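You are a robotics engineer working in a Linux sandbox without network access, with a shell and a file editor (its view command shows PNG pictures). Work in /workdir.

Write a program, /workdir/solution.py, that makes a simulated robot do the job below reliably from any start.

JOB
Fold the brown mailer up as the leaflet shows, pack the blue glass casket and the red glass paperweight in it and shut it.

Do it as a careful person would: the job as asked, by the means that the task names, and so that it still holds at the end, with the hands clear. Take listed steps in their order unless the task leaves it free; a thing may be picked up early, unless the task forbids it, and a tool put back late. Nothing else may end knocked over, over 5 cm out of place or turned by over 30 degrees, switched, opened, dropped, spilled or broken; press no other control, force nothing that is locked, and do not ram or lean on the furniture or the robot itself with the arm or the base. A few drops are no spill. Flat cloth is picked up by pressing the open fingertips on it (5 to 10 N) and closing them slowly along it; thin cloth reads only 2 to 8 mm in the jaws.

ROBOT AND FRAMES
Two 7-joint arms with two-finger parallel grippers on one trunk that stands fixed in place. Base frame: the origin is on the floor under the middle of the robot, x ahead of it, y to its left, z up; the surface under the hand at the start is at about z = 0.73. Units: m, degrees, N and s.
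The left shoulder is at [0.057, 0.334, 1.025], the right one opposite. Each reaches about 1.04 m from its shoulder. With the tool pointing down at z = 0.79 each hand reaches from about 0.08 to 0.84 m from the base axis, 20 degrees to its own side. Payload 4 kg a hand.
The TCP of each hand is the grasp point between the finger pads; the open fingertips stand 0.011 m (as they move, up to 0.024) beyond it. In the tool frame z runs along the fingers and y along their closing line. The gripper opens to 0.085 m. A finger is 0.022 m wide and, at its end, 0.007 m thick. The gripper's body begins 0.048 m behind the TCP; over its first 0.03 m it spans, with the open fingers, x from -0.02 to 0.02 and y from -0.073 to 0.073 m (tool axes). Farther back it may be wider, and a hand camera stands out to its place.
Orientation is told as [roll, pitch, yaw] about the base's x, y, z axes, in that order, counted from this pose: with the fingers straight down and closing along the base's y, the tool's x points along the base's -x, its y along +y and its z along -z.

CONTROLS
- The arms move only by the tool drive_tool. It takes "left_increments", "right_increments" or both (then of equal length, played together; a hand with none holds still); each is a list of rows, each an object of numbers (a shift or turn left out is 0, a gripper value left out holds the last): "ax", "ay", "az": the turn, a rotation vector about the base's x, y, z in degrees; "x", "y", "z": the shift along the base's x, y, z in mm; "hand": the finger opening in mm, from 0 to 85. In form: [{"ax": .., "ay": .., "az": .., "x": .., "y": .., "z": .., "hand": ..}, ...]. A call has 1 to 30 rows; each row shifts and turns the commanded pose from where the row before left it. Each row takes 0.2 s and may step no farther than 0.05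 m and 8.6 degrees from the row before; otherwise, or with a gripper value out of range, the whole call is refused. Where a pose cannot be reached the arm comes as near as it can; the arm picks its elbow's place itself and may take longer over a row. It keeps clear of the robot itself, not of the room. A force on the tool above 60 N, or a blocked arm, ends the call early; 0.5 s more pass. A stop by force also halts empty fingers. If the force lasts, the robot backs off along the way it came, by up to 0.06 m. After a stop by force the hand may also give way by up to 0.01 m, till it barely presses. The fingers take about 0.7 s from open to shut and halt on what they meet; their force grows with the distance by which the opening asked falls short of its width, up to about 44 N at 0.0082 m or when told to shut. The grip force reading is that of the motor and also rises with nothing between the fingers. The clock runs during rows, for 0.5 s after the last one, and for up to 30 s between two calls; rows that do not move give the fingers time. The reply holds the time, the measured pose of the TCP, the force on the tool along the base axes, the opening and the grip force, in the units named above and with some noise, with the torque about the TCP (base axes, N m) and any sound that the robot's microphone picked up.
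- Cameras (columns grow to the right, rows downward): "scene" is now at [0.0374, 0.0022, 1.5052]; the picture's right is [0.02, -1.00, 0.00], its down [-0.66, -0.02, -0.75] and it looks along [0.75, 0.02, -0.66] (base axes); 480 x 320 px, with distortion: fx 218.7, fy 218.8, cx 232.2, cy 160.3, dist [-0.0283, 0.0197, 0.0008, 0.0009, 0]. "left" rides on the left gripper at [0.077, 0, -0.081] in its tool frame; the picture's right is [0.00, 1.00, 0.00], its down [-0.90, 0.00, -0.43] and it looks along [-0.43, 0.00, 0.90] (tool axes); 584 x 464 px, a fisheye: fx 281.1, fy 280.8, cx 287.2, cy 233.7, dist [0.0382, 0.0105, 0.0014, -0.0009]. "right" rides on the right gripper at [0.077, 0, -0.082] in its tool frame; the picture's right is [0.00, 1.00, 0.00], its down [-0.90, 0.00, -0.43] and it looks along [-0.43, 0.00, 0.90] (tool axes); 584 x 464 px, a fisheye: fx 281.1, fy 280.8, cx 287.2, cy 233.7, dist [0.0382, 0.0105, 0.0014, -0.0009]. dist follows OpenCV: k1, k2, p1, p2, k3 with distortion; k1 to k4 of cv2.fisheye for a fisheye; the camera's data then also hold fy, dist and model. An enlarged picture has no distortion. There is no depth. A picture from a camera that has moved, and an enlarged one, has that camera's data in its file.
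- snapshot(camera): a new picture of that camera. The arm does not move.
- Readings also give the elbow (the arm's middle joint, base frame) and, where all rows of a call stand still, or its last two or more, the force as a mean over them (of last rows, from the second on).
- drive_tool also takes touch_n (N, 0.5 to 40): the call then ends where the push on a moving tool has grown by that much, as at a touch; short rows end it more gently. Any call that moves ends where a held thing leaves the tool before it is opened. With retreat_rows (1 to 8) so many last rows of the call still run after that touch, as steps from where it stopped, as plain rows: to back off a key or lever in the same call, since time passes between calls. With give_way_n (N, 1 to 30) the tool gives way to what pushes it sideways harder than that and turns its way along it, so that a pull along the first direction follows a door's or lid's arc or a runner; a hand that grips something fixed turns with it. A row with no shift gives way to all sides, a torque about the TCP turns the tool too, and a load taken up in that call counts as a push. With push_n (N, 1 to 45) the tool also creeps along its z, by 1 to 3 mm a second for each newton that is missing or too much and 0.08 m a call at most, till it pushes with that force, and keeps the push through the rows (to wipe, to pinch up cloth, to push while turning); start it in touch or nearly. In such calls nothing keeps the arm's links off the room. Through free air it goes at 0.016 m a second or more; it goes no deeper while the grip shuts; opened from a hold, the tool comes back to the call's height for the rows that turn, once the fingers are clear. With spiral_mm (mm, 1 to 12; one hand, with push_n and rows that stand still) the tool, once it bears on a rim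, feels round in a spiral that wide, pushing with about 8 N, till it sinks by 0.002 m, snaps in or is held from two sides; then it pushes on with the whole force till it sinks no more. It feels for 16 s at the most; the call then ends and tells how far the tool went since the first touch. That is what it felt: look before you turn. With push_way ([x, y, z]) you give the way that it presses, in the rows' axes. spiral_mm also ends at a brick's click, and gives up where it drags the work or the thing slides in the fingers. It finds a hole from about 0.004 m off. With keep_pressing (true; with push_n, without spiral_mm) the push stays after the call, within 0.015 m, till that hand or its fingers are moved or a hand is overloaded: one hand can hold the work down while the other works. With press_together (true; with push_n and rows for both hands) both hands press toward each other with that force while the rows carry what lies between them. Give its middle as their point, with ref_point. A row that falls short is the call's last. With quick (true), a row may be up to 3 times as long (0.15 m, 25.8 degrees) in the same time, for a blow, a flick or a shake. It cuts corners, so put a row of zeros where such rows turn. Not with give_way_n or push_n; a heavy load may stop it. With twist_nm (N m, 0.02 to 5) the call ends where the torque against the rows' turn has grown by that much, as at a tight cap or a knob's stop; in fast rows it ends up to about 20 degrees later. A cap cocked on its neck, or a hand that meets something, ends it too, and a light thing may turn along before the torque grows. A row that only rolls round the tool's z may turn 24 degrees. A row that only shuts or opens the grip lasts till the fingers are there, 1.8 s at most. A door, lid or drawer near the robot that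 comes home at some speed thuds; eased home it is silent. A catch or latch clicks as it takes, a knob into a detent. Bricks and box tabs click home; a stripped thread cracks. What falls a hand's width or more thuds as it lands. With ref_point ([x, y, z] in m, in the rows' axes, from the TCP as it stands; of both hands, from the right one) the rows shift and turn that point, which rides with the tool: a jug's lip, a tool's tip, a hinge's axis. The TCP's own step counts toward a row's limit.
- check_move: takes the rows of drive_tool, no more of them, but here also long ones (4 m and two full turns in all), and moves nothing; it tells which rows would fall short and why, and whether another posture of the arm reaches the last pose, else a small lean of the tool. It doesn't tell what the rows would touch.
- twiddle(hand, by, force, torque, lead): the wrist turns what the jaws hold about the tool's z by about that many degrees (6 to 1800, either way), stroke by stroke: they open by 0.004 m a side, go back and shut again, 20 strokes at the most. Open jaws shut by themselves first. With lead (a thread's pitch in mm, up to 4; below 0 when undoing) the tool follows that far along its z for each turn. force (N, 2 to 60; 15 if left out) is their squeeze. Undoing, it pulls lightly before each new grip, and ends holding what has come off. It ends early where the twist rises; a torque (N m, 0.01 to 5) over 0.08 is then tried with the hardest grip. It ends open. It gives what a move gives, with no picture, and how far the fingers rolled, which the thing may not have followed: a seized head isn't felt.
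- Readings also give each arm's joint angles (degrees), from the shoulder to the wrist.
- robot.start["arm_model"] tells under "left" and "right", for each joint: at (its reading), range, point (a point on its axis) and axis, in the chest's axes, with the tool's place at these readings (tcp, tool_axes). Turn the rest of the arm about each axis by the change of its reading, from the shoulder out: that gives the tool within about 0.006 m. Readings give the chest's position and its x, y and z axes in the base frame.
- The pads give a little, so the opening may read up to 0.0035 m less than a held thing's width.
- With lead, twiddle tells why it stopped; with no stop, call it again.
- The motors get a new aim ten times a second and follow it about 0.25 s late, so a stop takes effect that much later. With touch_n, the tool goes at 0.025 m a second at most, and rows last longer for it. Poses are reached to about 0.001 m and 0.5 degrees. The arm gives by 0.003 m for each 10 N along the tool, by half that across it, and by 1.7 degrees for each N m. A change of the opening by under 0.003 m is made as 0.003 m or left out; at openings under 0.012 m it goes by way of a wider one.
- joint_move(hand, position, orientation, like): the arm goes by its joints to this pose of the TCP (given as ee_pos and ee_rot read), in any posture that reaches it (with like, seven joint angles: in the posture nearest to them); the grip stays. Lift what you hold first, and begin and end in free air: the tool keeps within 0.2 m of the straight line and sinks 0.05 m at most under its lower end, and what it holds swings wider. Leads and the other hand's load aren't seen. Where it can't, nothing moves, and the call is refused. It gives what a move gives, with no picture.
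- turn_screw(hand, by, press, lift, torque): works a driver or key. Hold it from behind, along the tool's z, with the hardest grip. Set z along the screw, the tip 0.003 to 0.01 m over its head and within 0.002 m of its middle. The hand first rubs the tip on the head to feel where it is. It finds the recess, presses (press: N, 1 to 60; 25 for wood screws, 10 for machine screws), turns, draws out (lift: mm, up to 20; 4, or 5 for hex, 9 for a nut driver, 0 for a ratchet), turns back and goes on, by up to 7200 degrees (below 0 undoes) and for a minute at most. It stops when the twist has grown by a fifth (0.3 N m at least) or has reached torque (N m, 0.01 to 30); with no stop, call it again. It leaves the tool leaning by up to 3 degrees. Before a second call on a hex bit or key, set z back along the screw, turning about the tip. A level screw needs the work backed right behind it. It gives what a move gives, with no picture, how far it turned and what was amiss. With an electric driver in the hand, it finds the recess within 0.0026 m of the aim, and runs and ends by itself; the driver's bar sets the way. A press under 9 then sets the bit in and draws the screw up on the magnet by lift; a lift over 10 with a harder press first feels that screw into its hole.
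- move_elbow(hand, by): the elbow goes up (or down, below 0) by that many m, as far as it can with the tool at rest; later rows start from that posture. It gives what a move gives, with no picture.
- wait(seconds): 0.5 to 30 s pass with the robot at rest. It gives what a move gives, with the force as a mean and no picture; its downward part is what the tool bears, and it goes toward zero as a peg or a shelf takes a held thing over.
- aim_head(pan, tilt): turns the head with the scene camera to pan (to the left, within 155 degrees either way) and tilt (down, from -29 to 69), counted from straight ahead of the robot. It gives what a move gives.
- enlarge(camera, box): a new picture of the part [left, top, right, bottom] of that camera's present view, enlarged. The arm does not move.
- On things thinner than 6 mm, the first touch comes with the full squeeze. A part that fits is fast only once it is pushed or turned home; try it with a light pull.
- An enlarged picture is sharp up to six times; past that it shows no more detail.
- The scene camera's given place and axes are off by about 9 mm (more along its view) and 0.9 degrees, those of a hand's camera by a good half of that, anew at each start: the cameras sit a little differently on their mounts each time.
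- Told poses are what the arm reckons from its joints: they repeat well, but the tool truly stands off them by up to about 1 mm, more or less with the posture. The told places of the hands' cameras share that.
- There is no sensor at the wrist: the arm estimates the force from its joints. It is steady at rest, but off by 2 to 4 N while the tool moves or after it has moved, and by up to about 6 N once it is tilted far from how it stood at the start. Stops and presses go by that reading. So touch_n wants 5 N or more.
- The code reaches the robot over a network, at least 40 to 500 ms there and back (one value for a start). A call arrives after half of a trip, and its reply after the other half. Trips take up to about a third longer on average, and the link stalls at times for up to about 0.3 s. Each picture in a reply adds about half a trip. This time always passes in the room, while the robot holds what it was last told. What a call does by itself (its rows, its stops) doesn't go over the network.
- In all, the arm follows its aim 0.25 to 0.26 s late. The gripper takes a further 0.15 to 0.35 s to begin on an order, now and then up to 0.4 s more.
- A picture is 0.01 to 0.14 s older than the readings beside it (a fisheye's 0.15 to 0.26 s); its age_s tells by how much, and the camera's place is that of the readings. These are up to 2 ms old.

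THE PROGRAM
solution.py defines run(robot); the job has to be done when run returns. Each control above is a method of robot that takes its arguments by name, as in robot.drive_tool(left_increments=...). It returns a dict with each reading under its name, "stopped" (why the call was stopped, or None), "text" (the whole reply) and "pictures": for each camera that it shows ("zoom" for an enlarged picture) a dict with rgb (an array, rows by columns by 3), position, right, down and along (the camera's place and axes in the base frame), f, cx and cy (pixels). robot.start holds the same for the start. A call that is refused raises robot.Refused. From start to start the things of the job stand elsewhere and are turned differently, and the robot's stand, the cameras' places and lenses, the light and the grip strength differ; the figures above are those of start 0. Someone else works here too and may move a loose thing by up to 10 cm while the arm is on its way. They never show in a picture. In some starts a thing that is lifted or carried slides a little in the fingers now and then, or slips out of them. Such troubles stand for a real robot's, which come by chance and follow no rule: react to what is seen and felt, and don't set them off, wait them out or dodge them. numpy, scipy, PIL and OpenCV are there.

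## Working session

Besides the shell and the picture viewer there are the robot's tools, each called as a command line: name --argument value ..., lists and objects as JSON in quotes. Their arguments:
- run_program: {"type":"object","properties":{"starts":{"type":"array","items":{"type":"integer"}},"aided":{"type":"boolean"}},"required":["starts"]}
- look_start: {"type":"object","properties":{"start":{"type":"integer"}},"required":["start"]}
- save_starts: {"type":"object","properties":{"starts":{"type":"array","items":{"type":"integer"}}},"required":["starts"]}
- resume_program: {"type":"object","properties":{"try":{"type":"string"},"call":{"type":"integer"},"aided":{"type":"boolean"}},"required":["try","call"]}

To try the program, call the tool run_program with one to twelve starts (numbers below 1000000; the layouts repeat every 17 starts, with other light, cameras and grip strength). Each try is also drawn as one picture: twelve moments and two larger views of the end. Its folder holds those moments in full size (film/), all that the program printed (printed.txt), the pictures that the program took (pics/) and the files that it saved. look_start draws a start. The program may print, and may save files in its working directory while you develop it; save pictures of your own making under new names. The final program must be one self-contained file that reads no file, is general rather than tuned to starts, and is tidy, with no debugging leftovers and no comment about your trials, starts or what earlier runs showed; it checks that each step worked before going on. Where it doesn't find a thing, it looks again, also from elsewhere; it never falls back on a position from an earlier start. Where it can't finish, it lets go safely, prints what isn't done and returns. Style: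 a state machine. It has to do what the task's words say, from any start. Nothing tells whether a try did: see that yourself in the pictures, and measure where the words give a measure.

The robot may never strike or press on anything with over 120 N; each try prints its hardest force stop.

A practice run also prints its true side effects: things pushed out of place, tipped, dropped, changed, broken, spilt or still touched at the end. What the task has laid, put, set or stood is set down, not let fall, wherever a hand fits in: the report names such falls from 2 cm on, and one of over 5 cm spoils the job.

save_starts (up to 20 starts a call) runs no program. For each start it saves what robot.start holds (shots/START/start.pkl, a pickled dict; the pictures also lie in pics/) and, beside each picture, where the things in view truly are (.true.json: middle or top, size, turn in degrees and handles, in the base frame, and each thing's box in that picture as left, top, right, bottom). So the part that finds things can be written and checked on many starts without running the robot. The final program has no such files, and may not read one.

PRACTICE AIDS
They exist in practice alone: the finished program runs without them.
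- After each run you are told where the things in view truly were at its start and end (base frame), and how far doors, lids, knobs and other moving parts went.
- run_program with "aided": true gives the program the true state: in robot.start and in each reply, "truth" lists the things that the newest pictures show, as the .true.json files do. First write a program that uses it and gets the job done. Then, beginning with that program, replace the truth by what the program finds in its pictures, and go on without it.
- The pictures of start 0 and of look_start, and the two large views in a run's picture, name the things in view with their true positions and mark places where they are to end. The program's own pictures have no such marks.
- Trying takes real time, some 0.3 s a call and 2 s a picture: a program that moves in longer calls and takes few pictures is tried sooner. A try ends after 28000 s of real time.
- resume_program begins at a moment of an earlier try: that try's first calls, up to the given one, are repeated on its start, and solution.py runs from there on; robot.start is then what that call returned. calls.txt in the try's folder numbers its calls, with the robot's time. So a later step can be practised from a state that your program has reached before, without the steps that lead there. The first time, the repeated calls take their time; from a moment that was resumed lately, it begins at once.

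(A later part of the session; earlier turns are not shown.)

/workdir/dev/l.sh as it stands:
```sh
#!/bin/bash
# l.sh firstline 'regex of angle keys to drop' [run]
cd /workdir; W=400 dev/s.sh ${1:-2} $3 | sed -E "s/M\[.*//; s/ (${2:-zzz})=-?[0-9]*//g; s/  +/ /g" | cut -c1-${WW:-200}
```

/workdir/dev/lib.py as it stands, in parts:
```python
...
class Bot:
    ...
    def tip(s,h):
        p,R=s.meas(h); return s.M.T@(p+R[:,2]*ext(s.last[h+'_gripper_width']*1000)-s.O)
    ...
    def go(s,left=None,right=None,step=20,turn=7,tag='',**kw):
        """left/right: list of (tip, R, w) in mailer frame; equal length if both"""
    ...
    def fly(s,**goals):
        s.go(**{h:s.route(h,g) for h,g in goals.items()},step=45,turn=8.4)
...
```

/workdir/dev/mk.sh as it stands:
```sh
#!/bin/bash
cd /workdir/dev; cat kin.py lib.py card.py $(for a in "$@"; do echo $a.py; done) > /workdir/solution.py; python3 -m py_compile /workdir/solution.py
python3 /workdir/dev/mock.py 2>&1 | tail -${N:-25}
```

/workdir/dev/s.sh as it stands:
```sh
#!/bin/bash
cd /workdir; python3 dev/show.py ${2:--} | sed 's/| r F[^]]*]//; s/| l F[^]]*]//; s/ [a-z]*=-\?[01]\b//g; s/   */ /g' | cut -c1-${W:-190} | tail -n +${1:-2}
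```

```bash
cd /workdir/dev; cat ops.py; cat e13.py e14.py
```

```text
HAND={1:'right',-1:'left'}; SIDE={'right':1,'left':-1}; LR={1:'R',-1:'L'}
DOWN=[0,0,-1]; UP=[0,0,1]
def tilted(az,lean,cam):
    """hand whose wrist lies toward azimuth az (deg from +u), leaning by lean; camera toward cam"""
    c,s=cs(lean); ca,sa=cs(az); return axes([-s*ca,-s*sa,-c],cam)
def mirror(s,R): D=np.diag([s,1,1.]); return D@R@np.diag([1.,s,1])
def low(R): return 11*abs(R[2,0])+7*abs(R[2,1])
def on(panel,uv,ang,R,gap=0):
    """closed fingertips against the outer face of a panel at its flat coordinates uv"""
    A,t=placed(ang)[panel]; n=-A[:,2]; p=A@np.r_[uv,0.]+t+n*gap+R[:,:2]@([10,5]*np.tanh(5*n@R[:,:2]))
    p[2]=max(p[2],low(R)+1); return p,R,0,ang
def shift(pose,d): return (np.array(pose[0])+d,)+tuple(pose[1:])
def park(b,*hs,z=260):
    """straight up, then aside"""
    up={};to={}
    for h in hs:
        t=b.tip(h); R=b.M.T@b.cmd[h][1]
        up[h]=[([t[0],t[1],max(z,t[2])],R,b.w[h])]
        p=np.array([430,b.O[1]-SIDE[h]*290,730+z]); to[h]=[(b.M.T@(p-b.O),b.M.T@axes(DOWN,[1,0,0]),b.w[h])]
    b.go(**up,step=45,tag='up'); b.fly(**{h:to[h][0] for h in hs})
def hold(b,h,at,R,n=26,z=200,brace=(0,0),w=0,via=(0,0)):
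    P=lambda z,d=(0,0):([at[0]+d[0],at[1]+d[1],z+low(R)],R,w)
    b.fly(**{h:P(z,via)}); b.go(**{h:[P(70,np.array(via)*.3),P(30),P(6)]},step=45,tag='to hold')
    b.note(b.r.drive_tool(**{h+'_increments':[{'x':0}]*8},push_n=n,push_way=DOWN,keep_pressing=True)); b.sync(h); b.log('hold',[h])
    rebrace(b,h,brace,n)
def rebrace(b,h,brace,n=26):
    d=b.M@np.r_[(b.force(h)[:2]-brace)/1.3,0]/3
    b.note(b.r.drive_tool(**{h+'_increments':[{'x':d[0],'y':d[1]}]*3+[{'x':0}]*3},push_n=n,push_way=DOWN,keep_pressing=True)); b.sync(h); b.log('brace',[h]); b.frame()
def unhold(b,h):
    t=b.tip(h); R=b.M.T@b.meas(h)[1]; b.sync(h)
    for i in range(3):
        r=b.note(b.r.drive_tool(**{h+'_increments':[{'z':10}]*3}))
        if not r['stopped']: break
    b.sync(h)
class Flap:
    """finger poses for a flap of length r whose hinge is at point o (on the table), lying out along unit vector d"""
    def __init__(s,name,o,d,r,cam): s.name=name; s.o=np.r_[o,0.]; s.d=np.r_[d,0.]; s.r=r; s.cam=cam
    def nose(s,out,z,lean=0):
        """leading bottom corner of the finger at (out, z); lean>0: hand leans over the flap"""
        c,sn=cs(lean); R=axes(s.d*sn+[0,0,-c],s.d*s.cam)
        return s.o+s.d*(out+11*c)+[0,0,z+11*sn],R,0
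    def at(s,a,bite,lap=0,lean=0):
        c,sn=cs(a)
        if a<=90: p=s.nose(s.r*c+1.5*sn-bite*c**.5,-.5+s.r*sn-lap,lean)
        else: p=s.nose((s.r-lap)*c+1.5*sn,1.5+(s.r-lap)*sn-1.5*c,lean)
        return p+({s.name:a},)
def dwell(b,t=6): b.note(b.r.wait(seconds=t)); b.log('dwell',[])
def MOCK(b): return 'solve' in dir(type(b.r))
def pry(b,h,F,z=200,bite=9):
    r=F.r
    b.fly(**{h:F.nose(r+10,z,10)}); b.go(**{h:[F.nose(r+10,20,10),F.nose(r+10,-1,10)]},step=40,turn=8.4,tag='down')
    b.go(**{h:[F.nose(r-1,-1,10)]+[F.at(a,bite,0,10) for a in (0,2,5,9,14,20,27,35)]},step=8,tag='pry')
    b.go(**{h:[F.nose(r+8,r*.55,10),F.nose(r+8,0)]},step=15,tag='again')
    b.go(**{h:[F.nose(r-2,0)]+[F.at(a,6,10) for a in (9,14,20,27,35,45)]},step=8,tag='45')
def wing_set(b,to=62):
    b.frame(); F=Flap('wingL',(-77,190),(-1,0),58,1)
    hold(b,'right',(25,188),tilted(-40,28,[.6,.8,0]),brace=(4,0))
    pry(b,'left',F)
    b.go(left=[F.at(55,5,10),F.at(to,4,11)],step=8,tag='set'); dwell(b,4)
    b.go(left=[F.at(50,2,10),F.at(35,-4,5),F.nose(70,70)],step=15,tag='off'); b.ang['wingL']=35
    unhold(b,'right'); b.go(left=[F.nose(150,130)],step=45)
def wing(a,g,r,w):
    ang={'back':a,'wingL':g}; A,t=placed(ang)['wingL']
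    return A@[-77-r,188,1.5]+t,axes(A[:,0],A[:,1]),w,ang
def back_up(b):
    hold(b,'right',(5,-15),tilted(-45,27,[-.5,-1,0]),z=90,brace=(0,-2))
    b.fly(left=shift(wing(0,35,110,34),[0,0,30])); b.go(left=[wing(0,35,75,34),wing(0,35,50,34),wing(0,35,35,22)],step=15,tag='round')
    b.go(left=[wing(0,35,33,0)]*5,tag='pinch')
    for a in (20,45,70,96): b.go(left=[swing(x) for x in np.linspace(max(a-25,0),a,6)[1:]],step=15,tag='to%d'%a)
    dwell(b,3)
    b.go(left=[swing(a) for a in (85,75,65,54)]+[wing(54,31,33,34)]*4+[wing(52,31,90,34)],step=20,tag='back'); b.ang.update(back=48,wingL=33)
    b.fly(left=([-230,-60,150],tilted(180,10,[0,1,0]),0))
    unhold(b,'right'); b.go(right=[([60,-20,110],b.M.T@b.cmd['right'][1],0)],step=40)
def front_up(b):
    hold(b,'right',(18,16),tilted(-15,25,[0,1,0]),z=110,brace=(0,6),via=(70,-30))
    F=Flap('front',(-42,-56.5),(0,-1),68,-1); pry(b,'left',F,z=130,bite=13)
    b.go(left=[F.at(55,5,10),F.at(65,5,11),F.at(77,5,13),F.at(90,0,16)],step=8,tag='90'); dwell(b,2)
    b.go(left=[F.at(75,0,16),F.at(55,0,14),F.nose(55,100),shift(F.nose(55,130),[-170,0,0])],step=25,tag='off'); b.ang['front']=50
    unhold(b,'right'); b.go(right=[([60,0,110],b.M.T@b.cmd['right'][1],0)],step=40)
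def swing(a): return wing(a,np.interp(a,[25,95],[35,25]),33,0)
def behind(a):
    f=lambda v:np.interp(a,[45,70,95,120,150],v)
    return on('back',(-62,f([122,118,114,112,110])),{'back':a,'wingL':33},tilted(f([168,162,160,163,170]),f([64,61,58,52,48]),UP))
def wing_flat(b,a=87):
    b.fly(left=wing(a,32,100,44)); b.go(left=[wing(a,32,60,44),wing(a,32,35,44)]+[wing(a,32,35,0)]*5,step=15,tag='pinch')
    b.go(left=[wing(a,g,35,0) for g in (22,12,2,-10)],step=8,tag='unbend'); dwell(b,4); b.ang['wingL']=0
    b.go(left=[wing(a,0,35,0)]+[wing(a,0,35,34)]*4+[wing(a,0,90,34)],step=20,tag='let go'); b.fly(left=([-230,-60,150],tilted(180,10,[0,1,0]),0))
def walls_set(b,over=160):
    hold(b,'right',(165,0),tilted(0,25,[1,0,0]),z=110,w=66,brace=(0,-2))
    p=behind(38)[:3]; b.fly(left=shift(p,[-140,0,50])); b.go(left=[shift(p,[-120,0,25])]*2+[shift(p,[-60,0,0]),p,behind(50)],step=25,tag='behind')
    for a in (75,95,115,135,150,over): b.go(left=[behind(a-15),behind(a-10),behind(a-5),behind(a)],step=15,tag='to%d'%a)
    dwell(b)
    b.go(left=[behind(a) for a in (135,120,105,90,75)],step=20,tag='back'); b.ang['back']=86
    p=shift(behind(75),[-110,5,30]); b.go(left=[p[:3]],step=40,tag='off'); wing_flat(b)
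    rebrace(b,'right',(0,2))
    F=Flap('front',(30,-56.5),(0,-1),68,-1); at=lambda a:F.at(a,0,16,np.interp(a,[90,140],[0,-16]))
    b.fly(left=shift(F.nose(70,130),[-150,0,0])); b.go(left=[F.nose(70,110),F.nose(62,42)],step=40,tag='down')
    for a in (90,120,147,158): b.go(left=[at(a-24),at(a-12),at(a)],step=10,tag='to%d'%a)
    dwell(b)
    b.go(left=[at(a) for a in (135,120,105,90,75)]+[F.nose(35,90)],step=12,tag='off'); b.ang['front']=87
    unhold(b,'right'); park(b,'left','right',z=200)
def ear(s,k,e,walls=86):
    """s: side, k: 1 back, -1 front"""
    f=lambda v:np.interp(e,[0,45,90,150],v); name=('bear' if k>0 else 'fear')+LR[s]
    R=mirror(s*-1,tilted(f([160,172,188,198] if k>0 else [186,182,178,174]),f([57,57,60,62] if k>0 else [57]*4),[0,1,0]))
    return on(name,(s*(85+f([36,36,36,38] if k>0 else [38,36,33,36])),k*83),{'back':walls,'front':walls,name:e},R)
def ear_in(b,s,k,over=150):
    h=HAND[s]; p=shift(ear(s,k,-22),[0,k*8,0])[:3]
    b.fly(**{h:shift(p,[s*55,0,70])}); b.go(**{h:[shift(p,[s*45,0,10]),p,ear(s,k,-15)]},step=30,tag='to ear')
    for e in (45,90,over): b.go(**{h:[ear(s,k,x) for x in np.arange(e-(45 if e<100 else 60),e+1,15)]},step=10,tag='e%d'%e)
    dwell(b,4); b.ang[('bear' if k>0 else 'fear')+LR[s]]=86
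    p=shift(ear(s,k,90),[s*18,0,0])[:3]; b.go(**{h:[ear(s,k,x) for x in(135,120,105,90)]+[p,shift(p,[s*75,0,20])]},step=25,tag='off')
def hold_in(b,s,brace=(0,0)):
    hold(b,HAND[s],(s*33,3),mirror(s,tilted(-35,13,[*cs(-33),0])),z=130,brace=brace)
def out_of_box(b,h):
    unhold(b,h); R=b.M.T@b.cmd[h][1]; t=b.tip(h); b.go(**{h:[(t-R[:,2]*100,R,0),(t-R[:,2]*100+[SIDE[h]*190,-40,30],R,0)]},step=45,tag='out')
def ears(b):
    for s in(-1,1):
        hold_in(b,-s,brace=(-s*2,0))
        for k in(1,-1): ear_in(b,s,k)
        if s>0: wall_in(b,1,-1,92); wall_in(b,1,1,92)
        if s<0: b.fly(left=([-230,-60,150],tilted(180,10,[1,0,0]),0)); out_of_box(b,'right')
def chain(s,a,t): n=LR[s]; t,i=t if np.ndim(t) else (t/2,t/2); return {'outer'+n:a,'top'+n:t,'inner'+n:i}
def side_up(b,s):
    h=HAND[s]; n=LR[s]; F=Flap('inner'+n,(s*160,0),(s,0),69,1)
    pry(b,h,F,z=130)
    def at(a,t,lap,L):
        ang=chain(s,a,t); A,o=placed(ang)['inner'+n]; R=mirror(s,rot([1,0,0],8*a/90)@tilted(0,L,[1,0,0])); c,sn=cs(a+t+L*0)
        if a+t+L<=95: e=A@[s*229,0,0]+o; return e+R[:,2]*lap+R[:,0]*9,R,0,ang
        return on('inner'+n,(s*(229-lap),0),ang,R)
    path=[(5,48,12,0),(15,50,14,0),(27,50,16,0),(40,48,18,3),(52,50,18,8),(65,52,18,12),(78,55,18,16),(91,58,18,20),(91,68,18,20)]
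    for k in range(0,9,3): b.go(**{h:[at(*q) for q in path[k:k+3]]},step=10,tag='up%d'%path[k+2][0])
    dwell(b,3)
    back=[at(*q) for q in path[:4:-1]]+[at(45,35,18,12)]; b.go(**{h:back+[shift(back[-1],[s*40,0,30])[:3]]},step=20,tag='off'); b.ang.update(chain(s,52,32))
def straddle(s,a,t,r,L,w=None):
    """inner finger's pad edge on the inner wall, r from its crease; the outer finger on the outer wall unless w is given"""
    n=LR[s]; ang=chain(s,a,t); A,o=placed(ang)['inner'+n]; I=A@[s*(163+r),0,0]+o
    R=rot([0,1,0],s*L)@rot([1,0,0],22)@axes(DOWN,[0,1,0]); y=R[:,1]*np.sign(R[0,1])*s
    if w is None: w=(89.8-s*I[0])/abs(y[0])
    return I+y*w/2+[0,2,4],R,w,ang
def roll(b,s):
    h=HAND[s]; P=lambda a,t,r,L,w=None:straddle(s,a,t,r,L,w)
    p=shift(P(50,(38,15),45,30,64),[s*8,0,0]); b.fly(**{h:shift(p,[s*25,0,20])[:3]})
    b.go(**{h:[p[:3]]+[shift(P(a,t,45,30,64),[s*4,0,0]) for a,t in((60,(48,22)),(70,(52,25)),(80,(56,28)))]+[P(90,(60,30),45,30,64)]},step=10,tag='over')
    for q in(((70,35),43,25),((78,42),42,20),((85,50),42,15)),(((90,58),42,10),((90,68),42,6)),(((85,80),38,3),((80,92),33,1),((80,99),30,0)):
        b.go(**{h:[P(90,*x) for x in q for _ in range(3)]},step=6,tag='i%d'%q[-1][0][1])
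    p=P(90,180,28,0); p=(p[0],p[1],0); b.ang.update(chain(s,90,180))
    for i in range(3):
        b.go(**{h:[p]*5},step=6,tag='shut'); say('w',b.last[h+'_gripper_width'])
        if b.last[h+'_gripper_width']<.0115: break
        p=shift(p,[0,0,4])
    p=shift(P(90,180,28,0),[0,0,-10]); b.go(**{h:[(p[0],p[1],0)]*2},step=4); b.go(**{h:[(p[0],p[1],14)]*4},tag='ease')
    b.go(**{h:[(p[0],p[1],26)]*4+[(p[0]-p[1][:,2]*70,p[1],26)]},step=20,tag='open')
def seat(b,s):
    h=HAND[s]; R=rot([1,0,0],22)@rot([0,1,0],-s*5)@axes(DOWN,[0,1,0]); P=lambda z:([s*83,4,z+2],R,0)
    b.go(**{h:[P(100)]*4+[P(82)]},step=15); b.go(**{h:[P(58)]*4},step=3,tag='seat'); b.go(**{h:[P(100)]},step=10,tag='off')
def side(b,s):
    side_up(b,s); crown(b,s); roll(b,s); seat(b,s)
def wall_in(b,s,k,to=94):
    h=HAND[s]; name='back' if k>0 else 'front'
    R=mirror(-s,tilted(143 if k>0 else 190,60 if k>0 else 57,[0,1,0]))
    P=lambda a:on(name,(s*68,k*(56.5+42)),{name:a},R)
    p=P(62)[:3]; b.fly(**{h:shift(p,[s*110,0,30])}); b.go(**{h:[shift(p,[s*50,0,0]),p]},step=30,tag='to wall')
    b.go(**{h:[P(80),P(88),P(to),P(to)]},step=5,tag='in'); dwell(b,2)
    b.go(**{h:[P(80),p,shift(p,[s*50,0,0]),shift(p,[s*110,0,30])]},step=20,tag='off')
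def ridge(s,a,t,L,deep):
    ang=chain(s,a,(t,27)); A,o=placed(ang)['inner'+LR[s]]; R=mirror(s,rot([1,0,0],8)@tilted(0,L,[1,0,0]))
    return A@[s*163,0,0]+o+R[:,2]*deep+R[:,0]*2,R,0,ang
def crown(b,s):
    h=HAND[s]; b.fly(**{h:ridge(s,52,10,60,-30)[:3]})
    b.go(**{h:[ridge(s,52,10,60,-6),ridge(s,70,10,58,0),ridge(s,90,12,55,0)]},step=8,tag='ridge')
    for t,L,d in((30,45,7),(50,30,11),(75,10,14),(95,-8,17)): b.go(**{h:[ridge(s,90,t,L,d)]*2},step=4,turn=4,tag='top%d'%t)
    dwell(b,4); p=ridge(s,90,90,-4,0)
    b.go(**{h:[p[:3],shift(p,[s*8,0,25])[:3],shift(p,[s*35,0,75])[:3]]},step=15,tag='off'); b.ang.update(chain(s,52,(55,30)))
def run(robot):
    b=Bot(robot); b.frame()
    for h in SH: home(b,h)
    wing_set(b); back_up(b); front_up(b); walls_set(b)
    ears(b); b.frame(); side_up(b,1); crown(b,1); roll(b,1)
    b.fly(right=([260,-60,170],tilted(0,10,[0,1,0]),0)); out_of_box(b,'left'); b.shot('rolled',(0,0,60),40)
def run(robot):
    b=Bot(robot); b.frame()
    if MOCK(b):
        for h in SH: home(b,h)
    b.w={'left':0,'right':0}; b.ang={'back':88,'front':88,**{k+n:86 for k in('bear','fear') for n in 'LR'},**chain(1,90,180)}
    hold_in(b,1,brace=(4,0)); side(b,-1)
    say(b.last['left_joint angles']); b.go(left=[(b.tip('left')+[-120,0,80],b.M.T@b.cmd['left'][1],0)],step=40); home(b,'left'); out_of_box(b,'right'); b.shot('rolled',(0,30,90),55)
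```

```bash
cd /workdir/dev; cat ops2.py e16.py geo.py mock.py
```

```text
BUILT={'back':89,'front':89,**{k+n:90 for k in('bear','fear') for n in 'LR'},**chain(1,90,180),**chain(-1,90,180)}
def wall_grip(s,w,back=0):
    R=rot([1,0,0],20)@axes(DOWN,[0,-1,0]); return np.array([s*85,-24,48])-R[:,2]*back,R,w
def grab(b,s):
    h=HAND[s]; b.fly(**{h:wall_grip(s,36,110)}); b.go(**{h:[wall_grip(s,36,40),wall_grip(s,36)]+[wall_grip(s,0)]*5},step=25,tag='grab'); b.frame()
def let_go(b,s):
    h=HAND[s]; b.go(**{h:[wall_grip(s,36)]*4+[wall_grip(s,36,60),shift(wall_grip(s,36,110),[s*150,0,0])]},step=35,tag='let go')
def carry_box(b,xy):
    grab(b,1); b.O[:2]=xy; b.M=rot(UP,-90); b.go(right=[wall_grip(1,0)],step=12,turn=3,tag='drag'); let_go(b,1); b.frame()
def pack(b,name,s,u,tilt,lam=8):
    t=b.T[name]; sz=np.array(t['size'])*1000; wide=min(sz[:2]); c=b.M.T@(np.array(t['centre'])*1000-b.O); yaw=t['yaw']+90+(0 if sz[0]>sz[1] else 90)
    hand=rot([1,0,0],lam)@axes(DOWN,[0,-1,0]); a=10; best=None
    for y in(yaw+90,yaw-90):
        R=rot(UP,y)@hand; tip=np.r_[c[:2],c[2]-sz[2]/2+a]; p,Rw,_=b.tcp(tip,R,wide)
        q,ok=b.arm['right'].ik(HOME['right'][1],p,Rw,spin=True); k=(not ok,abs((q[6]+180)%360-180))
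        if best is None or k<best[0]: best=k,R,tip
    _,R,tip=best; P=lambda z,w:(tip+[0,0,z],R,w)
    b.fly(right=P(110,85)); b.go(right=[P(30,85),P(2,85)],step=25,tag='down'); b.go(right=[P(0,wide+6)]*3+[(tip,R,wide-12)]*4,tag='grip'); say('w',b.last['right_gripper_width'])
    w=wide-12; tip=tip+R[:,2]*(ext(w)-ext(wide))*0
    b.go(right=[P(90,w)],step=15,tag='lift'); b.note(b.r.wait(seconds=1)); b.log('weigh',['right'])
    T=rot([0,1,0],-s*tilt); R=T@hand; tip=np.array([s*(u-wide/2),4,3.5])+T@[s*wide/2,0,a]
    b.fly(right=(tip-R[:,2]*105,R,w)); b.go(right=[(tip-R[:,2]*40,R,w),(tip+[0,0,4],R,w),(tip,R,w)],step=12,tag='in')
    b.go(right=[(tip,R,wide+6)]*5,tag='open'); b.go(right=[(tip-R[:,2]*30,R,wide+6),(tip-R[:,2]*110,R,wide+6)],step=20,tag='out')
    t=b.T[name]; say(name,b.M.T@(np.array(t['centre'])*1000-b.O),t['yaw'],t.get('tilt'))
def tuck_grip(t,w,back=0):
    ang={**BUILT,'tuck':t}; A,o=placed(ang)['tuck']; c,s=cs(55); d=A@[-s,-c,0]
    return A@[42,234.4+28,1.5]+o-d*back,axes(d,A@[c,-s,0]*-1),w,ang
def tuck_fold(b,to=98):
    b.fly(right=tuck_grip(0,40,110)); b.go(right=[tuck_grip(0,40,40),tuck_grip(0,40)]+[tuck_grip(0,0)]*5,step=25,tag='pinch')
    for t in(30,65,to): b.go(right=[tuck_grip(x,0) for x in np.linspace(t-30,t,7)[1:]],tag='t%d'%t)
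    dwell(b,3); b.ang['tuck']=57
    b.go(right=[tuck_grip(x,0) for x in (88,78,68,60)]+[tuck_grip(60,34)]*4+[tuck_grip(60,34,70)],step=20,tag='off')
def wing_push(s,g):
    f=lambda v:np.interp(g,[0,45,90,150],v); name='wing'+LR[s]
    R=mirror(-s,tilted(f([160,172,188,200]),72,[0,1,0]))
    return on(name,(s*(77+40),124.6+52),{'back':89,name:g},R)
def wing_in(b,s,over=156):
    h=HAND[s]; p=shift(wing_push(s,-5),[0,10,0])[:3]
    b.fly(**{h:shift(p,[s*70,0,20])}); b.go(**{h:[p]},step=30,tag='to wing')
    for e in (45,90,over): b.go(**{h:[wing_push(s,x) for x in np.linspace(e-(45 if e<100 else over-90),e,6)]},step=10,tag='g%d'%e)
    dwell(b,4); b.ang['wing'+LR[s]]=91
    p=shift(wing_push(s,90),[s*18,0,0])[:3]; b.go(**{h:[wing_push(s,x) for x in(135,120,105,90)]+[p,shift(p,[s*75,0,20])]},step=25,tag='off')
def nip(f,t,rt,w=None):
    """front fingertip on the tuck, rt from its fold; the other on the lid unless w is given"""
    ang={**BUILT,'lid':f+1,'tuck':t}; T=placed(ang); I=T['tuck'][0]@[0,234.4+rt,0]+T['tuck'][1]
    if w is None:
        p=T['lid'][0]@[0,124.6,0]+T['lid'][1]; w=p[1]-(I[2]-p[2])*np.tan(np.radians(f))-I[1]
    return I+[0,w/2,0],axes(DOWN,[-1,0,0]),w,ang
def on_lid(f,r,w=76):
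    ang={**BUILT,'lid':f+1,'tuck':float(np.interp(f,[60,90],[108,90]))}; A,o=placed(ang)['lid']
    return A@[0,234.4-r,0]+o-[0,w/2,0],axes(DOWN,[-1,0,0]),w,ang
def shut(b,tau=113):
    p=shift(nip(0,55,45,70),[0,8,0]); b.fly(left=shift(p,[0,0,50])[:3])
    b.go(left=[p,nip(0,70,45,66),nip(0,85,44,62),nip(0,100,42,52),nip(0,108,42)],step=8,tag='tuck')
    b.go(left=[nip(f,tau-3,40) for f in(5,10,15,20,25)],step=5,tag='l25'); b.ang.update(lid=26,tuck=110)
    let_go(b,1)
    b.go(left=[nip(f,tau-2,38) for f in(30,35,40,45)],step=5,tag='l45')
    b.go(left=[nip(f,tau,r) for f,r in((50,35),(55,32),(60,28),(64,24))],step=5,tag='l64')
    for fs in((66,66,66,70,75),(80,85,90),(93,93)): b.go(left=[on_lid(f,45) for f in fs],step=5,tag='l%d'%fs[-1])
    dwell(b,5); p=on_lid(90,45)[:3]; b.go(left=[shift(p,[0,0,60])],step=8,tag='off'); dwell(b,5)
def run(robot):
    b=Bot(robot); b.frame()
    if MOCK(b):
        for h in SH: home(b,h)
    b.ang=dict(BUILT)
    carry_box(b,(480,130)); 
    if MOCK(b): robot.set_pose(np.array([480,130,731]),-90); b.note(robot.rep()); b.frame()
    pack(b,'blue glass casket',-1,38,15); pack(b,'red glass paperweight',1,35,13)
    b.fly(right=([280,0,260],tilted(0,30,[0,1,0]),0)); b.shot('packed',(0,30,60),45)
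    grab(b,-1); tuck_fold(b); wing_in(b,1); let_go(b,-1)
    grab(b,1); wing_in(b,-1); b.shot('wings',(0,30,90),45); shut(b); park(b,'left'); b.shot('shut',(0,0,60),35)
import os; os.makedirs('/tmp/mock',exist_ok=True); os.chdir('/tmp/mock')
for f in('kin','lib','card','ops'): exec(open('/workdir/dev/%s.py'%f).read())
def _fill(poly,h=4):
    p=np.array(poly,np.float32); g=np.mgrid[p[:,0].min():p[:,0].max():h,p[:,1].min():p[:,1].max():h].reshape(2,-1).T
    g=[q for q in g if cv2.pointPolygonTest(p,tuple(map(float,q)),False)>0]
    e=[a+(b-a)*t for a,b in zip(p,np.roll(p,-1,0)) for t in np.arange(0,1,2/np.linalg.norm(b-a))]
    q=np.array(g+e); return np.c_[q,np.full(len(q),1.5)]
PTS={n:_fill(c[3]) for n,c in CARD.items()}
def _box(q,lo,hi):
    d=np.maximum(np.array(lo)-q,q-np.array(hi)); return np.linalg.norm(np.maximum(d,0),axis=1)+np.minimum(d.max(1),0)
def _prism(q,poly,hx):
    p=np.array(poly,float); P=np.c_[abs(q[:,1]),q[:,2]]; e=np.roll(p,-1,0)-p; d=P[:,None]-p
    t=np.clip((d*e).sum(2)/(e*e).sum(1),0,1); dist=np.linalg.norm(d-t[...,None]*e,axis=2).min(1)
    cr=e[:,0]*d[...,1]-e[:,1]*d[...,0]; ins=(cr>=0).all(1)|(cr<=0).all(1); s=np.where(ins,-dist,dist)
    D=np.c_[s,abs(q[:,0])-hx]; return np.linalg.norm(np.maximum(D,0),axis=1)+np.minimum(D.max(1),0)
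def parts(q,w):
    """q: x,y and distance behind the tip"""
    e=ext(w); h=w/2; k=61+12*w/85
    cyl=lambda r,a,b:(lambda D:np.linalg.norm(np.maximum(D,0),axis=1)+np.minimum(D.max(1),0))(np.c_[np.hypot(q[:,0],q[:,1])-r,np.maximum(a-q[:,2],q[:,2]-b)])
    return {'fing':_prism(q,[(h,0),(h+7,0),(h+20,38),(h,38)],11),
     'link':_prism(q,[(h,38),(h+20,38),(h+31,51),(k,e+64),(k,e+85),(10,e+85),(10,e+50)],19),
     'body':cyl(40,e+48,340),'cam':_box(q,(30,-18,e+80),(95,18,e+115)),'vis':_box(q,(30,-45,e+140),(85,45,e+170)),'con':_box(q,(-55,-12,e+85),(0,12,e+125))}
def clear(pose,ang,skip=(),n=3):
    tip,R,w=pose; T=placed(ang); out=[]
    for nm,P in PTS.items():
        if nm in skip: continue
        q=(P@T[nm][0].T+T[nm][1]-tip)@R*[1,1,-1]
        for k,d in parts(q,w).items(): out.append((round(float(d.min())-1.5),nm,k))
    return sorted(out)[:n]
_G=np.mgrid[-60:100:6,-80:81:6,0:340:6].reshape(3,-1).T.astype(float); _C={}
def cloud(pose):
    tip,R,w=pose
    if w not in _C: d=np.min(list(parts(_G,w).values()),0); _C[w]=_G[(d<=0.5)&(d>-6)]
    return (_C[w]*[1,1,-1])@R.T+tip
def hands(p1,p2):
    q=(cloud(p1)-p2[0])@p2[1]*[1,1,-1]; return round(float(np.min(list(parts(q,p2[2]).values()))))
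def floor(p):
    c=cloud(p); far=np.linalg.norm(c-p[0],axis=1)>25; return round(c[far,2].min())
A=ARMS()
def reach(h,pose,O=(480,200),yaw=-90):
    M=rot([0,0,1],yaw); R=M@pose[1]; p=np.r_[O,730]+M@pose[0]-R[:,2]*ext(pose[2])
    q,ok=A[h].ik(HOME[h][1],p,R,spin=True); q[6]=(q[6]+180)%360-180
    return ok and abs(q[6])<170,q.round()
def search(h,cands,angs,others,skip=('base',),top=12,cut=-2,Os=((450,200),(550,200))):
    res=[]; OC=[cloud(o[:3]) for o in others]
    for key,p in cands:
        c=min(clear(p,a,skip=skip,n=1)[0] for a in angs)
        if c[0]<cut: continue
        d=min([round(float(np.min(list(parts((q-p[0])@p[1]*[1,1,-1],p[2]).values())))) for q in OC]+[99])
        res.append((min(c[0],d*.6),key,c,d,p))
    n=0
    for r in sorted(res,key=lambda r:-r[0]):
        rs=[reach(h,r[4],O) for O in Os]
        if all(x[0] for x in rs) and floor(r[4])>5:
            print(r[1:4],[int(x[1][6]) for x in rs]); n+=1
            if n>=top: break
import warnings; warnings.simplefilter('ignore')
import pickle,json,sys,os,runpy,numpy as np,copy
from scipy.spatial.transform import Rotation as Rot
sys.path.insert(0,'/workdir/dev'); from kin import Arm
R0=np.diag([-1.,1,-1])
class Robot:
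    class Refused(Exception): pass
    def __init__(s,i):
        s.start=pickle.load(open(f'/workdir/shots/{i}/start.pkl','rb'))
        T={}
        for j,c in ((i,'scene'),(i,'left'),(i,'right')):
            for t in json.load(open(f'/workdir/shots/{j}/pics/000_{c}.true.json'))['things']: T[t['name']]=t
        s.start['truth']=list(T.values()); s.st=copy.deepcopy(s.start); s.calls=0; s.arm={h:Arm(s.start,h) for h in('left','right')}
    def rep(s): s.calls+=1; return copy.deepcopy(s.st)
    def drive_tool(s,left_increments=None,right_increments=None,**k):
        if left_increments and right_increments: assert len(left_increments)==len(right_increments)
        for h,rows in(('left',left_increments),('right',right_increments)):
            if rows is None: continue
            assert 1<=len(rows)<=30; json.dumps(rows)
            for r in rows:
                d=np.array([r.get(a,0) for a in 'xyz']); w=np.array([r.get('a'+a,0) for a in 'xyz'])
                assert np.linalg.norm(d)<=50 and np.linalg.norm(w)<=8.6 and 0<=r.get('hand',0)<=85
                s.st[h+'_ee_pos']=list(s.st[h+'_ee_pos']+d/1000)
                s.st[h+'_ee_rot']=list((Rot.from_rotvec(w,degrees=True)*Rot.from_euler('xyz',s.st[h+'_ee_rot'],degrees=True)).as_euler('xyz',degrees=True))
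                s.solve(h,s.st[h+'_joint angles'])
                if 'hand' in r: s.st[h+'_gripper_width']=r['hand']/1000
        for h,rows in(('left',left_increments),('right',right_increments)):
            if rows and k.get('push_n') and s.st[h+'_ee_pos'][2]>.75 and not getattr(s,'pressed',0): pass
        s.st['time_s']+=.2*len(left_increments or right_increments)+.7
        return s.rep()
    def joint_move(s,hand,position,orientation,like=None):
        s.st[hand+'_ee_pos']=position; s.st[hand+'_ee_rot']=orientation; s.solve(hand,like or s.st[hand+'_joint angles']); return s.rep()
    def solve(s,h,q):
        q,ok=s.arm[h].ik(q,np.array(s.st[h+'_ee_pos'])*1000,Rot.from_euler('xyz',s.st[h+'_ee_rot'],degrees=True).as_matrix()@R0); s.st[h+'_joint angles']=list(q.round(1))
        if os.environ.get('Q') and abs(q[6])>150: print(h,q.round())
        if not ok and getattr(s,'bad',0)!=s.calls:
            import traceback; s.bad=s.calls; print('UNREACH',h,np.round(s.st[h+'_ee_pos'],3),q.round(),[(f.name,f.lineno) for f in traceback.extract_stack() if 'solution' in f.filename][:3])
    def check(s,b,tag,**paths):
        if not hasattr(s,'G'): s.G={}; exec(open('/workdir/dev/geo.py').read(),s.G)
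        G=s.G; now={h:(b.M.T@(b.cmd[h][0]+b.cmd[h][1][:,2]*G['ext'](b.w[h])-b.O),b.M.T@b.cmd[h][1],b.w[h]) for h in paths}; worst={}
        for i in range(max(len(p or []) for p in paths.values())):
            for h,p in paths.items():
                if not p: continue
                q=p[min(i,len(p)-1)]; now[h]=(np.array(q[0],float),q[1],round(q[2])); ang={**b.ang,**(q[3] if len(q)>3 else {})}
                if now[h][0][2]>330: continue
                if i==len(p)-1 and len(q)>3 and 0: b.ang=ang
                for d,nm,k in G['clear'](now[h],ang,n=12):
                    if d<(-7 if k=='fing' else 2): worst[h,nm,k]=min(worst.get((h,nm,k),(99,)),(d,i))
                f=G['floor'](now[h])
                if f<5: worst[h,'table','']=min(worst.get((h,'table',''),(99,)),(f,i))
            for h,p in paths.items():
                if not p and now[h][0][2]<200:
                    for d,nm,k in G['clear']((now[h][0],now[h][1],round(now[h][2])),ang,n=12):
                        if d<(-5 if k=='fing' else 1): worst[h.upper(),nm,k]=min(worst.get((h.upper(),nm,k),(99,)),(d,i))
            d=G['hands'](now['left'],now['right'])
            if d<12: worst['hands','','']=min(worst.get(('hands','',''),(99,)),(d,i))
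        s.seen=getattr(s,'seen',set()); worst={k:v for k,v in worst.items() if (k,v[0]) not in s.seen}; s.seen|={(k,v[0]) for k,v in worst.items()}
        if os.environ.get('J'): print(tag,*[h[0]+str(np.round(s.st[h+'_joint angles']).astype(int)) for h in paths if paths[h]])
        if worst:
            import traceback; f=[f for f in traceback.extract_stack() if 'solution' in f.filename][1]
            print('CLEAR',f.name,tag,' '.join('%s:%s/%s=%d@%d'%(h[0],n,k,*v) for (h,n,k),v in worst.items()))
    def set_pose(s,O,yaw):
        for t in s.st['truth']:
            if t['name']=='brown mailer': t['centre']=list(O/1000); t['yaw']=yaw
    def enlarge(s,camera,box):
        r=s.rep(); r['pictures']['zoom']=r['pictures'][camera]; return r
    def __getattr__(s,n):
        if n in('snapshot','wait','aim_head','check_move','move_elbow'): return lambda **k:s.rep()
        raise AttributeError(n)
os.makedirs('/tmp/mock',exist_ok=True); os.chdir('/tmp/mock')
r=Robot(int(os.environ.get('S',5))); runpy.run_path('/workdir/solution.py')['run'](r); print('mock ok',r.calls,'calls',round(r.st['time_s']),'s')
```

```bash
cd /workdir/dev; sed -i 's/axes(d,A@\[c,-s,0\]\*-1)/axes(d,A@[c,-s,0])/' ops2.py; J=1 N=90 ./mk.sh ops ops2 e16 | cut -c1-220
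```

```text
 r[  0  10  -2 104   0  66  -2]
grab r[ 47  40 -29  84  44  60  85]
drag r[ 48  50 -21  86  49  48  82]
let go r[ 41  43 -19 101  53  37  84]
 r[ 23  19 -24 120  40  34 103]
down r[ 18  43  22  78 -22  68 -34]
grip r[ 16  52  18  83 -25  55 -31]
lift r[ 15  51  18  82 -24  56 -32]
 r[ 16  44  19  79 -20  66 -36]
CLEAR pack  r:wingR/fing=-8@4 r:wingR/link=-4@5 r:tuck/link=-6@5 r:lid/link=-2@5
in r[ 28  45 -33  84  29  42 110]
open r[ 33  55 -26  81  31  33 109]
out r[ 34  55 -25  81  30  33 109]
 r[ 29  44 -30  84  25  42 113]
down r[ 32  37  28  93 -28  60 -49]
grip r[ 28  47  22  97 -33  46 -44]
lift r[ 28  46  22  97 -32  47 -45]
 r[ 30  38  24  93 -26  58 -51]
CLEAR pack  r:tuck/cam=-6@3 r:tuck/link=0@5
in r[ 47  56 -22  54  32  82 113]
open r[ 45  61 -18  62  33  68 111]
out r[ 45  61 -18  62  32  67 111]
 r[ 48  55 -18  54  29  81 114]
 l[-16  12  -2 102   0  66  14]
grab l[  3  12 -26 130  35  25 123]
 r[  7  19   7  98 -36  68  15]
pinch r[ 12  34   9  92 -67  70 -61]
t30 r[ 20  41   5  92 -74  59 -58]
t65 r[  21   35   -1  115 -108   44    0]
t98 r[  32   46    7  132 -148   75   62]
off r[  35   68    8  129 -156  112   96]
 r[  21   38    2  140 -139   72   61]
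to wing r[  1  66   6  68 -66  96  43]
g45 r[  6  69   4  67 -70  90  42]
g90 r[  5  60   2  93 -79  77  60]
g156 r[   7   56   -3  114 -103   67   82]
off r[  15   56   -6  121 -129   66   97]
let go l[ 36  30  18 133  72  -2  86]
 r[ -3  53   2 115 -90  73  80]
grab r[ 81  32  36 101  -4  39 132]
 l[-49  12 -46 134  21  19 166]
to wing l[-28  75  -9  47 -41 112  39]
g45 l[-24  73 -11  56 -42 102  41]
g90 l[-30  64 -10  82 -48  86  55]
g156 l[-35  58 -13 106 -62  69  72]
off l[-34  57 -17 120 -82  58  90]
 l[-40  58  -7  96 -54  82  67]
tuck l[  36   32   25   73  -13   78 -102]
l25 l[  36   33   20   87  -12   62 -103]
CLEAR shut l25 R:wingR/body=-7@2 R:tuck/body=-9@4 R:tuck/link=-1@4 R:wingR/link=-1@4
let go r[ 71  43  28 102  -7  26 134]
CLEAR shut let go r:tuck/body=-9@0 r:wingR/body=-6@0 r:tuck/link=-1@0 r:wingR/link=0@0 h:/=7@4
l45 l[  37   31   18   96  -11   55 -105]
l64 l[  37   32   16  100  -11   49 -106]
l75 l[  36   33   15  103  -11   45 -106]
l90 l[  37   32   13  108  -11   41 -108]
l93 l[  36   34   12  109  -11   38 -108]
off l[  36   34   12  109  -11   38 -108]
CLEAR shut off l:tuck/fing=-9@0 l:lid/link=-2@0 l:tuck/link=-2@0
up l[  37   28   13  106   -8   48 -110]
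 l[  38   18   14   93   -4   70 -113]
mock ok 75 calls 172 s
```

```bash
cd /workdir; ls; ls runs | tail -3; ls runs/042_start5 runs/042_start5/film
```

```text
__pycache__
dev
pics
runs
shots
solution.py
start0
tmp
040_start5
041_start5
042_start5
runs/042_start5:
calls.txt
film
film.png
log.txt
pics
printed.txt
s01_rolled.png
solution.py

runs/042_start5/film:
00_436s.png
01_464s.png
02_464s.png
03_490s.png
04_490s.png
05_516s.png
06_516s.png
07_545s.png
08_545s.png
09_572s.png
10_572s.png
11_572s.png
```

```bash
cd /workdir/dev; python3 - <<'E'
s=open('ops2.py').read()
s=s.replace("    b.fly(right=P(110,85)); b.go(right=[P(30,85)","    if b.tip('right')[0]<150: b.fly(right=([170,-70,130],R,b.w['right']))\n    b.fly(right=P(110,85)); b.go(right=[P(30,85)")
s=s.replace("    b.fly(right=(tip-R[:,2]*105,R,w));","    b.fly(right=([190,-70,125],R,w)); b.go(right=[([60,-45,115],R,w),(tip-R[:,2]*100,R,w)],step=35);")
s=s.replace("for f in(5,10,15,20,25)],step=5,tag='l25'); b.ang.update(lid=26,tuck=110)","for f in(4,8,12)],step=5,tag='l12'); b.ang.update(lid=13,tuck=110)").replace("for f in(30,35,40,45)]","for f in(20,25,30,35,40,45)]")
open('ops2.py','w').write(s)
E
N=90 ./mk.sh ops ops2 e16 | cut -c1-220
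```

```text
CLEAR shut l12 R:wingR/body=-3@2
CLEAR shut let go r:wingR/body=-3@0
CLEAR shut off l:tuck/fing=-9@0
mock ok 78 calls 178 s
```

resume_program --try "042_start5" --call 218 --aided true

```text
start 5: the program ran to its end; ended at 794 s after 76 calls; force stops 0; side effects: none; picture: runs/043_start5/film.png
truly, at the start (base frame, m): brown mailer middle [0.465, 0.213, 0.731], turned -93.0 degrees; blue glass casket middle [0.581, -0.246, 0.752], turned -134.0 degrees; brown mailer inside top [0.469, 0.213, 0.733], turned -93.0 degrees; red glass paperweight middle [0.513, -0.166, 0.75], turned 124.0 degrees; brown mailer left back ear middle [0.561, 0.318, 0.731], turned to 0.0 degrees (shut 90.0, open 0.0); brown mailer left wall top middle [0.475, 0.373, 0.731], turned to 0.0 degrees (shut 90.0, open 0.0); brown mailer left lid wing middle [0.65, 0.304, 0.731], turned to 0.0 degrees (shut 90.0, open 0.0); brown mailer left inner wall middle [0.477, 0.409, 0.731], turned to 0.0 degrees (shut 90.0, open 0.0); brown mailer left outer wall middle [0.473, 0.335, 0.731], turned to -0.0 degrees (shut 90.0, open 0.0); brown mailer back wall middle [0.556, 0.208, 0.731], turned to -0.0 degrees (shut 90.0, open 0.0); brown mailer lid middle [0.645, 0.202, 0.731], turned to -0.0 degrees (shut 90.0, open 0.0); brown mailer left front ear middle [0.383, 0.328, 0.731], turned to -0.0 degrees (shut 90.0, open 0.0); brown mailer tuck flap middle [0.729, 0.197, 0.731], turned to -0.0 degrees (shut 90.0, open 0.0); brown mailer right inner wall middle [0.454, 0.017, 0.731], turned to 0.0 degrees (shut 90.0, open 0.0); order board middle [0.552, -0.212, 0.735], turned -140.0 degrees; brown mailer front wall middle [0.375, 0.218, 0.731], turned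 to 0.0 degrees (shut 90.0, open 0.0)
truly, at the end (base frame, m): brown mailer middle [0.469, 0.138, 0.731], turned -90.0 degrees; blue glass casket middle [0.475, 0.181, 0.745], turned 90.0 degrees; brown mailer inside top [0.473, 0.138, 0.733], turned -90.0 degrees; red glass paperweight middle [0.472, 0.111, 0.743], turned 0.0 degrees; brown mailer right lid wing middle [0.465, 0.061, 0.812], turned to 90.6 degrees (shut 90.0, open 0.0); brown mailer right wall top middle [0.469, 0.052, 0.799], turned to 90.8 degrees (shut 90.0, open 0.0); brown mailer right front ear middle [0.437, 0.053, 0.764], turned to 89.5 degrees (shut 90.0, open 0.0); brown mailer right outer wall middle [0.469, 0.049, 0.766], turned to 89.6 degrees (shut 90.0, open 0.0); brown mailer right inner wall middle [0.469, 0.056, 0.766], turned to 88.6 degrees (shut 90.0, open 0.0); brown mailer tuck flap middle [0.408, 0.138, 0.852], turned to 59.9 degrees (shut 90.0, open 0.0); brown mailer lid middle [0.48, 0.138, 0.832], turned to 52.4 degrees (shut 90.0, open 0.0); order board middle [0.552, -0.212, 0.735], turned -140.0 degrees; brown mailer front wall middle [0.412, 0.138, 0.765], turned to 90.0 degrees (shut 90.0, open 0.0); brown mailer left lid wing middle [0.465, 0.215, 0.812], turned to 88.4 degrees (shut 90.0, open 0.0); brown mailer back wall middle [0.525, 0.138, 0.766], turned to 91.1 degrees (shut 90.0, open 0.0); brown mailer left wall top middle [0.469, 0.223, 0.799], turned to 92.9 degrees (shut 90.0, open 0.0)
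truly, parts that move: brown mailer left back ear turns from 90 (shut) to 0 (open) degrees: 0 at the start, 0 to 90.5 on the way, 89.5 at the end; brown mailer left wall top turns from 90 (shut) to 0 (open) degrees: 0 at the start, -0.1 to 99.1 on the way, 92.9 at the end; brown mailer left lid wing turns from 90 (shut) to 0 (open) degrees: 0 at the start, 0 to 151.3 on the way, 88.4 at the end; brown mailer left inner wall turns from 90 (shut) to 0 (open) degrees: 0 at the start, 0 to 105.5 on the way, 86.5 at the end; brown mailer left outer wall turns from 90 (shut) to 0 (open) degrees: -0 at the start, -0 to 90.4 on the way, 89.6 at the end; brown mailer back wall turns from 90 (shut) to 0 (open) degrees: -0 at the start, -0 to 91.1 on the way, 91.1 at the end; brown mailer lid turns from 90 (shut) to 0 (open) degrees: -0 at the start, -3.3 to 84.6 on the way, 52.4 at the end; brown mailer left front ear turns from 90 (shut) to 0 (open) degrees: -0 at the start, -0 to 90.2 on the way, 89.5 at the end
```

```bash
cd /workdir; dev/l.sh 1 'l[bf]e|r[bf]e|liw|riw|low|row|lwt|rwt' 043
```

```text
/workdir/runs/043_start5
grab t=585 | r tip[ 83.1 -23.7 49.6] F[ 0.3 -0.3 1.4] bw=89 fw=89 
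drag t=588 | r tip[ 83.7 -24.2 49.4] F[-1. -1.7 1.6] bw=89 fw=89 
let go t=591 | r tip[233.2 -61. 153.4] F[ 0.4 -1.4 0.6] bw=89 fw=89 llw=2 
down t=601 | r tip[374.5 103.3 24.4] F[-0.6 -0.1 0.7] ERR[-3.5 1.3 2.3] llw=2 
grip t=603 | r tip[375.3 104.2 24. ] F[-0.1 -1.1 -1.5] ERR[-2.9 2.1 2. ] llw=2 
w 0.0541
lift t=605 | r tip[375.2 103.9 114.8] F[-0.1 -1.8 -2. ] ERR[-3. 1.8 2.8] llw=2 
weigh t=606 | r tip[375.1 103.8 114.4] F[ 0.1 -1.8 -1.9] ERR[-3.1 1.7 2.4] llw=2 
in t=620 | r tip[-38.6 6.2 22.4] F[ 1.1 -0.4 1.1] ERR[-4.7 2.4 0.3] bw=89 fw=89 llw=2 
open t=621 | r tip[-39. 7. 21.3] F[-0.7 -1.6 0.1] ERR[-4.6 3. 1. ] bw=89 fw=89 llw=2 
out t=623 | r tip[-11.1 -7.3 126.4] F[-0.6 -1.5 2. ] ERR[-4.9 4. 0.9] bw=89 fw=89 llw=2 
blue glass casket [-40. 7. 15.] 90.0 0
down t=636 | r tip[293. 37.1 22.4] F[-0.8 -1.9 0.3] ERR[-5. 3.1 0.8] bw=89 fw=89 llw=2 
grip t=638 | r tip[292. 37.3 22.1] F[-1. -1.2 -0.7] ERR[-6.1 3.1 0.6] bw=89 fw=89 llw=2 
w 0.0528
lift t=640 | r tip[292.4 37.1 113.3] F[-0.1 -3.2 -1.3] ERR[-5.7 2.9 1.8] bw=89 llw=2 
weigh t=642 | r tip[292.6 37. 112.9] F[-0.1 -3. -1.3] ERR[-5.5 2.8 1.4] bw=89 llw=2 
in t=654 | r tip[26.7 6.8 23.9] F[ 0.4 -0.5 1.1] ERR[-4.9 3. 2.8] bw=89 fw=89 
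open t=656 | r tip[27. 6.8 22.4] F[ 0.2 -0.7 2.1] ERR[-5.1 2.8 3.2] bw=89 fw=89 
out t=659 | r tip[ 2. -7.6 128.7] F[ 1.5 -1.1 -1.7] ERR[-5.6 3.7 3.2] bw=89 fw=89 llw=2 
red glass paperweight [28. 3. 13.] 0.0 0
 llw=2 
grab t=674 | l tip[-85.2 -22.9 47.8] F[-2.6 -0.3 1.6] bw=89 fw=89 llw=2 
pinch t=681 | r tip[ 36.4 62.8 210. ] F[-1.1 -2.5 0. ] ERR[-5.4 2.7 2.6] bw=89 fw=89 llw=2 lid=-2 
t30 t=683 | r tip[ 35.7 48.6 206.3] F[-0.1 -3.9 0.9] ERR[-6. 2.8 2.4] bw=89 fw=89 llw=2 tf=29 
t65 t=685 | r tip[ 36.6 37.3 194.5] F[-0.2 -6.5 0.4] ERR[-5.1 3. 2.8] bw=88 fw=89 llw=2 tf=65 
t98 t=687 | r tip[ 36.2 35.3 178.4] F[-0.5 -5.2 1.3] ERR[-5.5 3.5 2.5] bw=88 fw=89 llw=2 lid=-2 tf=99 
dwell t=691 bw=88 fw=89 llw=2 lid=-2 tf=98 
off t=695 | r tip[ 93.8 4.9 218. ] F[-0.3 -2.5 1.6] ERR[-5.5 3.7 3.4] bw=89 fw=89 llw=2 tf=56 
to wing t=700 | r tip[107.1 86.5 125. ] F[-0.4 -3.7 -1.3] ERR[-6.5 3.6 4.3] bw=89 fw=90 llw=2 
g45 t=702 | r tip[102. 45.9 122.3] F[ 2.2 -1.1 0.1] ERR[-4.4 4.6 4.6] fw=90 llw=2 lid=10 rlw=14 
g90 t=704 | r tip[ 76.1 27.6 122.4] F[ 1.5 -2.6 0.5] ERR[-4.6 3.5 4.3] fw=90 llw=2 lid=7 rlw=95 
g156 t=707 | r tip[ 33.5 34.7 121.8] F[ 0.2 -4.9 1.5] ERR[-5.3 3.3 3.5] fw=90 lid=-3 rlw=156 tf=55 
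dwell t=712 fw=90 lid=-3 rlw=156 tf=55 
off t=715 | r tip[167.6 27.9 141.5] F[ 0.1 -3.2 0.5] ERR[-6.1 3.8 3.4] bw=89 fw=90 llw=2 rlw=91 
let go t=718 | l tip[-234.9 -60.2 152.1] F[0.7 0.8 1.8] llw=2 rlw=91 tf=55 
grab t=729 | r tip[ 78.6 -18.9 52.3] F[-0.5 -3.2 2.5] ERR[-6.5 4.9 4.5] bw=89 fw=90 rlw=91 tf=55 
to wing t=736 | l tip[-113.2 83.4 122.4] F[-1.4 -2.7 0. ] bw=89 fw=90 llw=2 rlw=91 
g45 t=738 | l tip[-106.9 42.3 119.1] F[-3.2 1. 0.4] fw=90 llw=32 lid=4 rlw=91 
g90 t=740 | l tip[-81. 25. 119.8] F[-3.5 0.3 1.5] fw=90 llw=88 lid=4 rlw=91 
g156 t=742 | l tip[-39.4 32.3 119.9] F[-2. -2. 0.7] fw=90 llw=151 lid=-3 rlw=91 tf=55 
dwell t=747 llw=151 lid=-3 rlw=91 tf=55 
off t=750 | l tip[-174.6 25.4 139.3] F[-0. -1. 0.] bw=89 fw=90 llw=87 rlw=91 
 bw=89 fw=90 llw=87 rlw=91 
tuck t=758 | l tip[ -0.1 37.8 169.6] F[-1.1 0.6 3.9] bw=90 fw=90 llw=87 lid=3 rlw=91 tf=103 
l12 t=760 | l tip[ -0.3 20.1 158.6] F[-1.2 -0.1 4.9] bw=91 fw=90 llw=87 lid=12 rlw=91 tf=108 
let go t=763 | r tip[228.7 -57.1 156.6] F[-0.5 -2. 1.5] ERR[-6.3 4.5 5.2] bw=91 fw=90 llw=87 lid=12 rlw=91 tf=109 
l45 t=767 | l tip[ 0.4 -8.9 116.1] F[-0.8 0.3 6.5] bw=91 fw=90 llw=88 lid=37 rlw=91 tf=115 
l64 t=769 | l tip[ 0.4 -16.3 98.2] F[-0.8 -1.6 9.8] ERR[ 0.3 -0.3 4.4] bw=91 fw=90 llw=88 lid=54 rlw=91 tf=114 
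l75 t=772 | l tip[ 0.1 -42.2 90.8] F[-1.5 0. 7.2] bw=91 fw=90 llw=89 lid=64 rlw=91 tf=72 
l90 t=774 | l tip[ 0.1 -45.5 74.6] F[-1.5 0.3 7.2] bw=91 fw=90 llw=89 lid=83 rlw=91 tf=65 
l93 t=775 | l tip[ 0.1 -43.4 72.2] F[-2.5 0.7 9.3] ERR[0.1 1.6 3.7] bw=91 fw=90 llw=89 lid=84 rlw=91 tf=60 
dwell t=780 bw=91 fw=90 llw=89 lid=85 rlw=91 tf=60 
off t=783 | l tip[ 0.4 -45.4 132.3] F[-0.8 -0.7 0.4] bw=91 fw=90 llw=88 lid=52 rlw=91 tf=60 
dwell t=788 bw=91 fw=90 llw=88 lid=52 rlw=91 tf=60 
up t=790 | l tip[ 0.3 -45.4 261.7] F[-1.4 0. 1.6] bw=91 fw=90 llw=88 lid=52 rlw=91 tf=60 
 bw=91 fw=90 llw=88 lid=52 rlw=91 tf=60 
```

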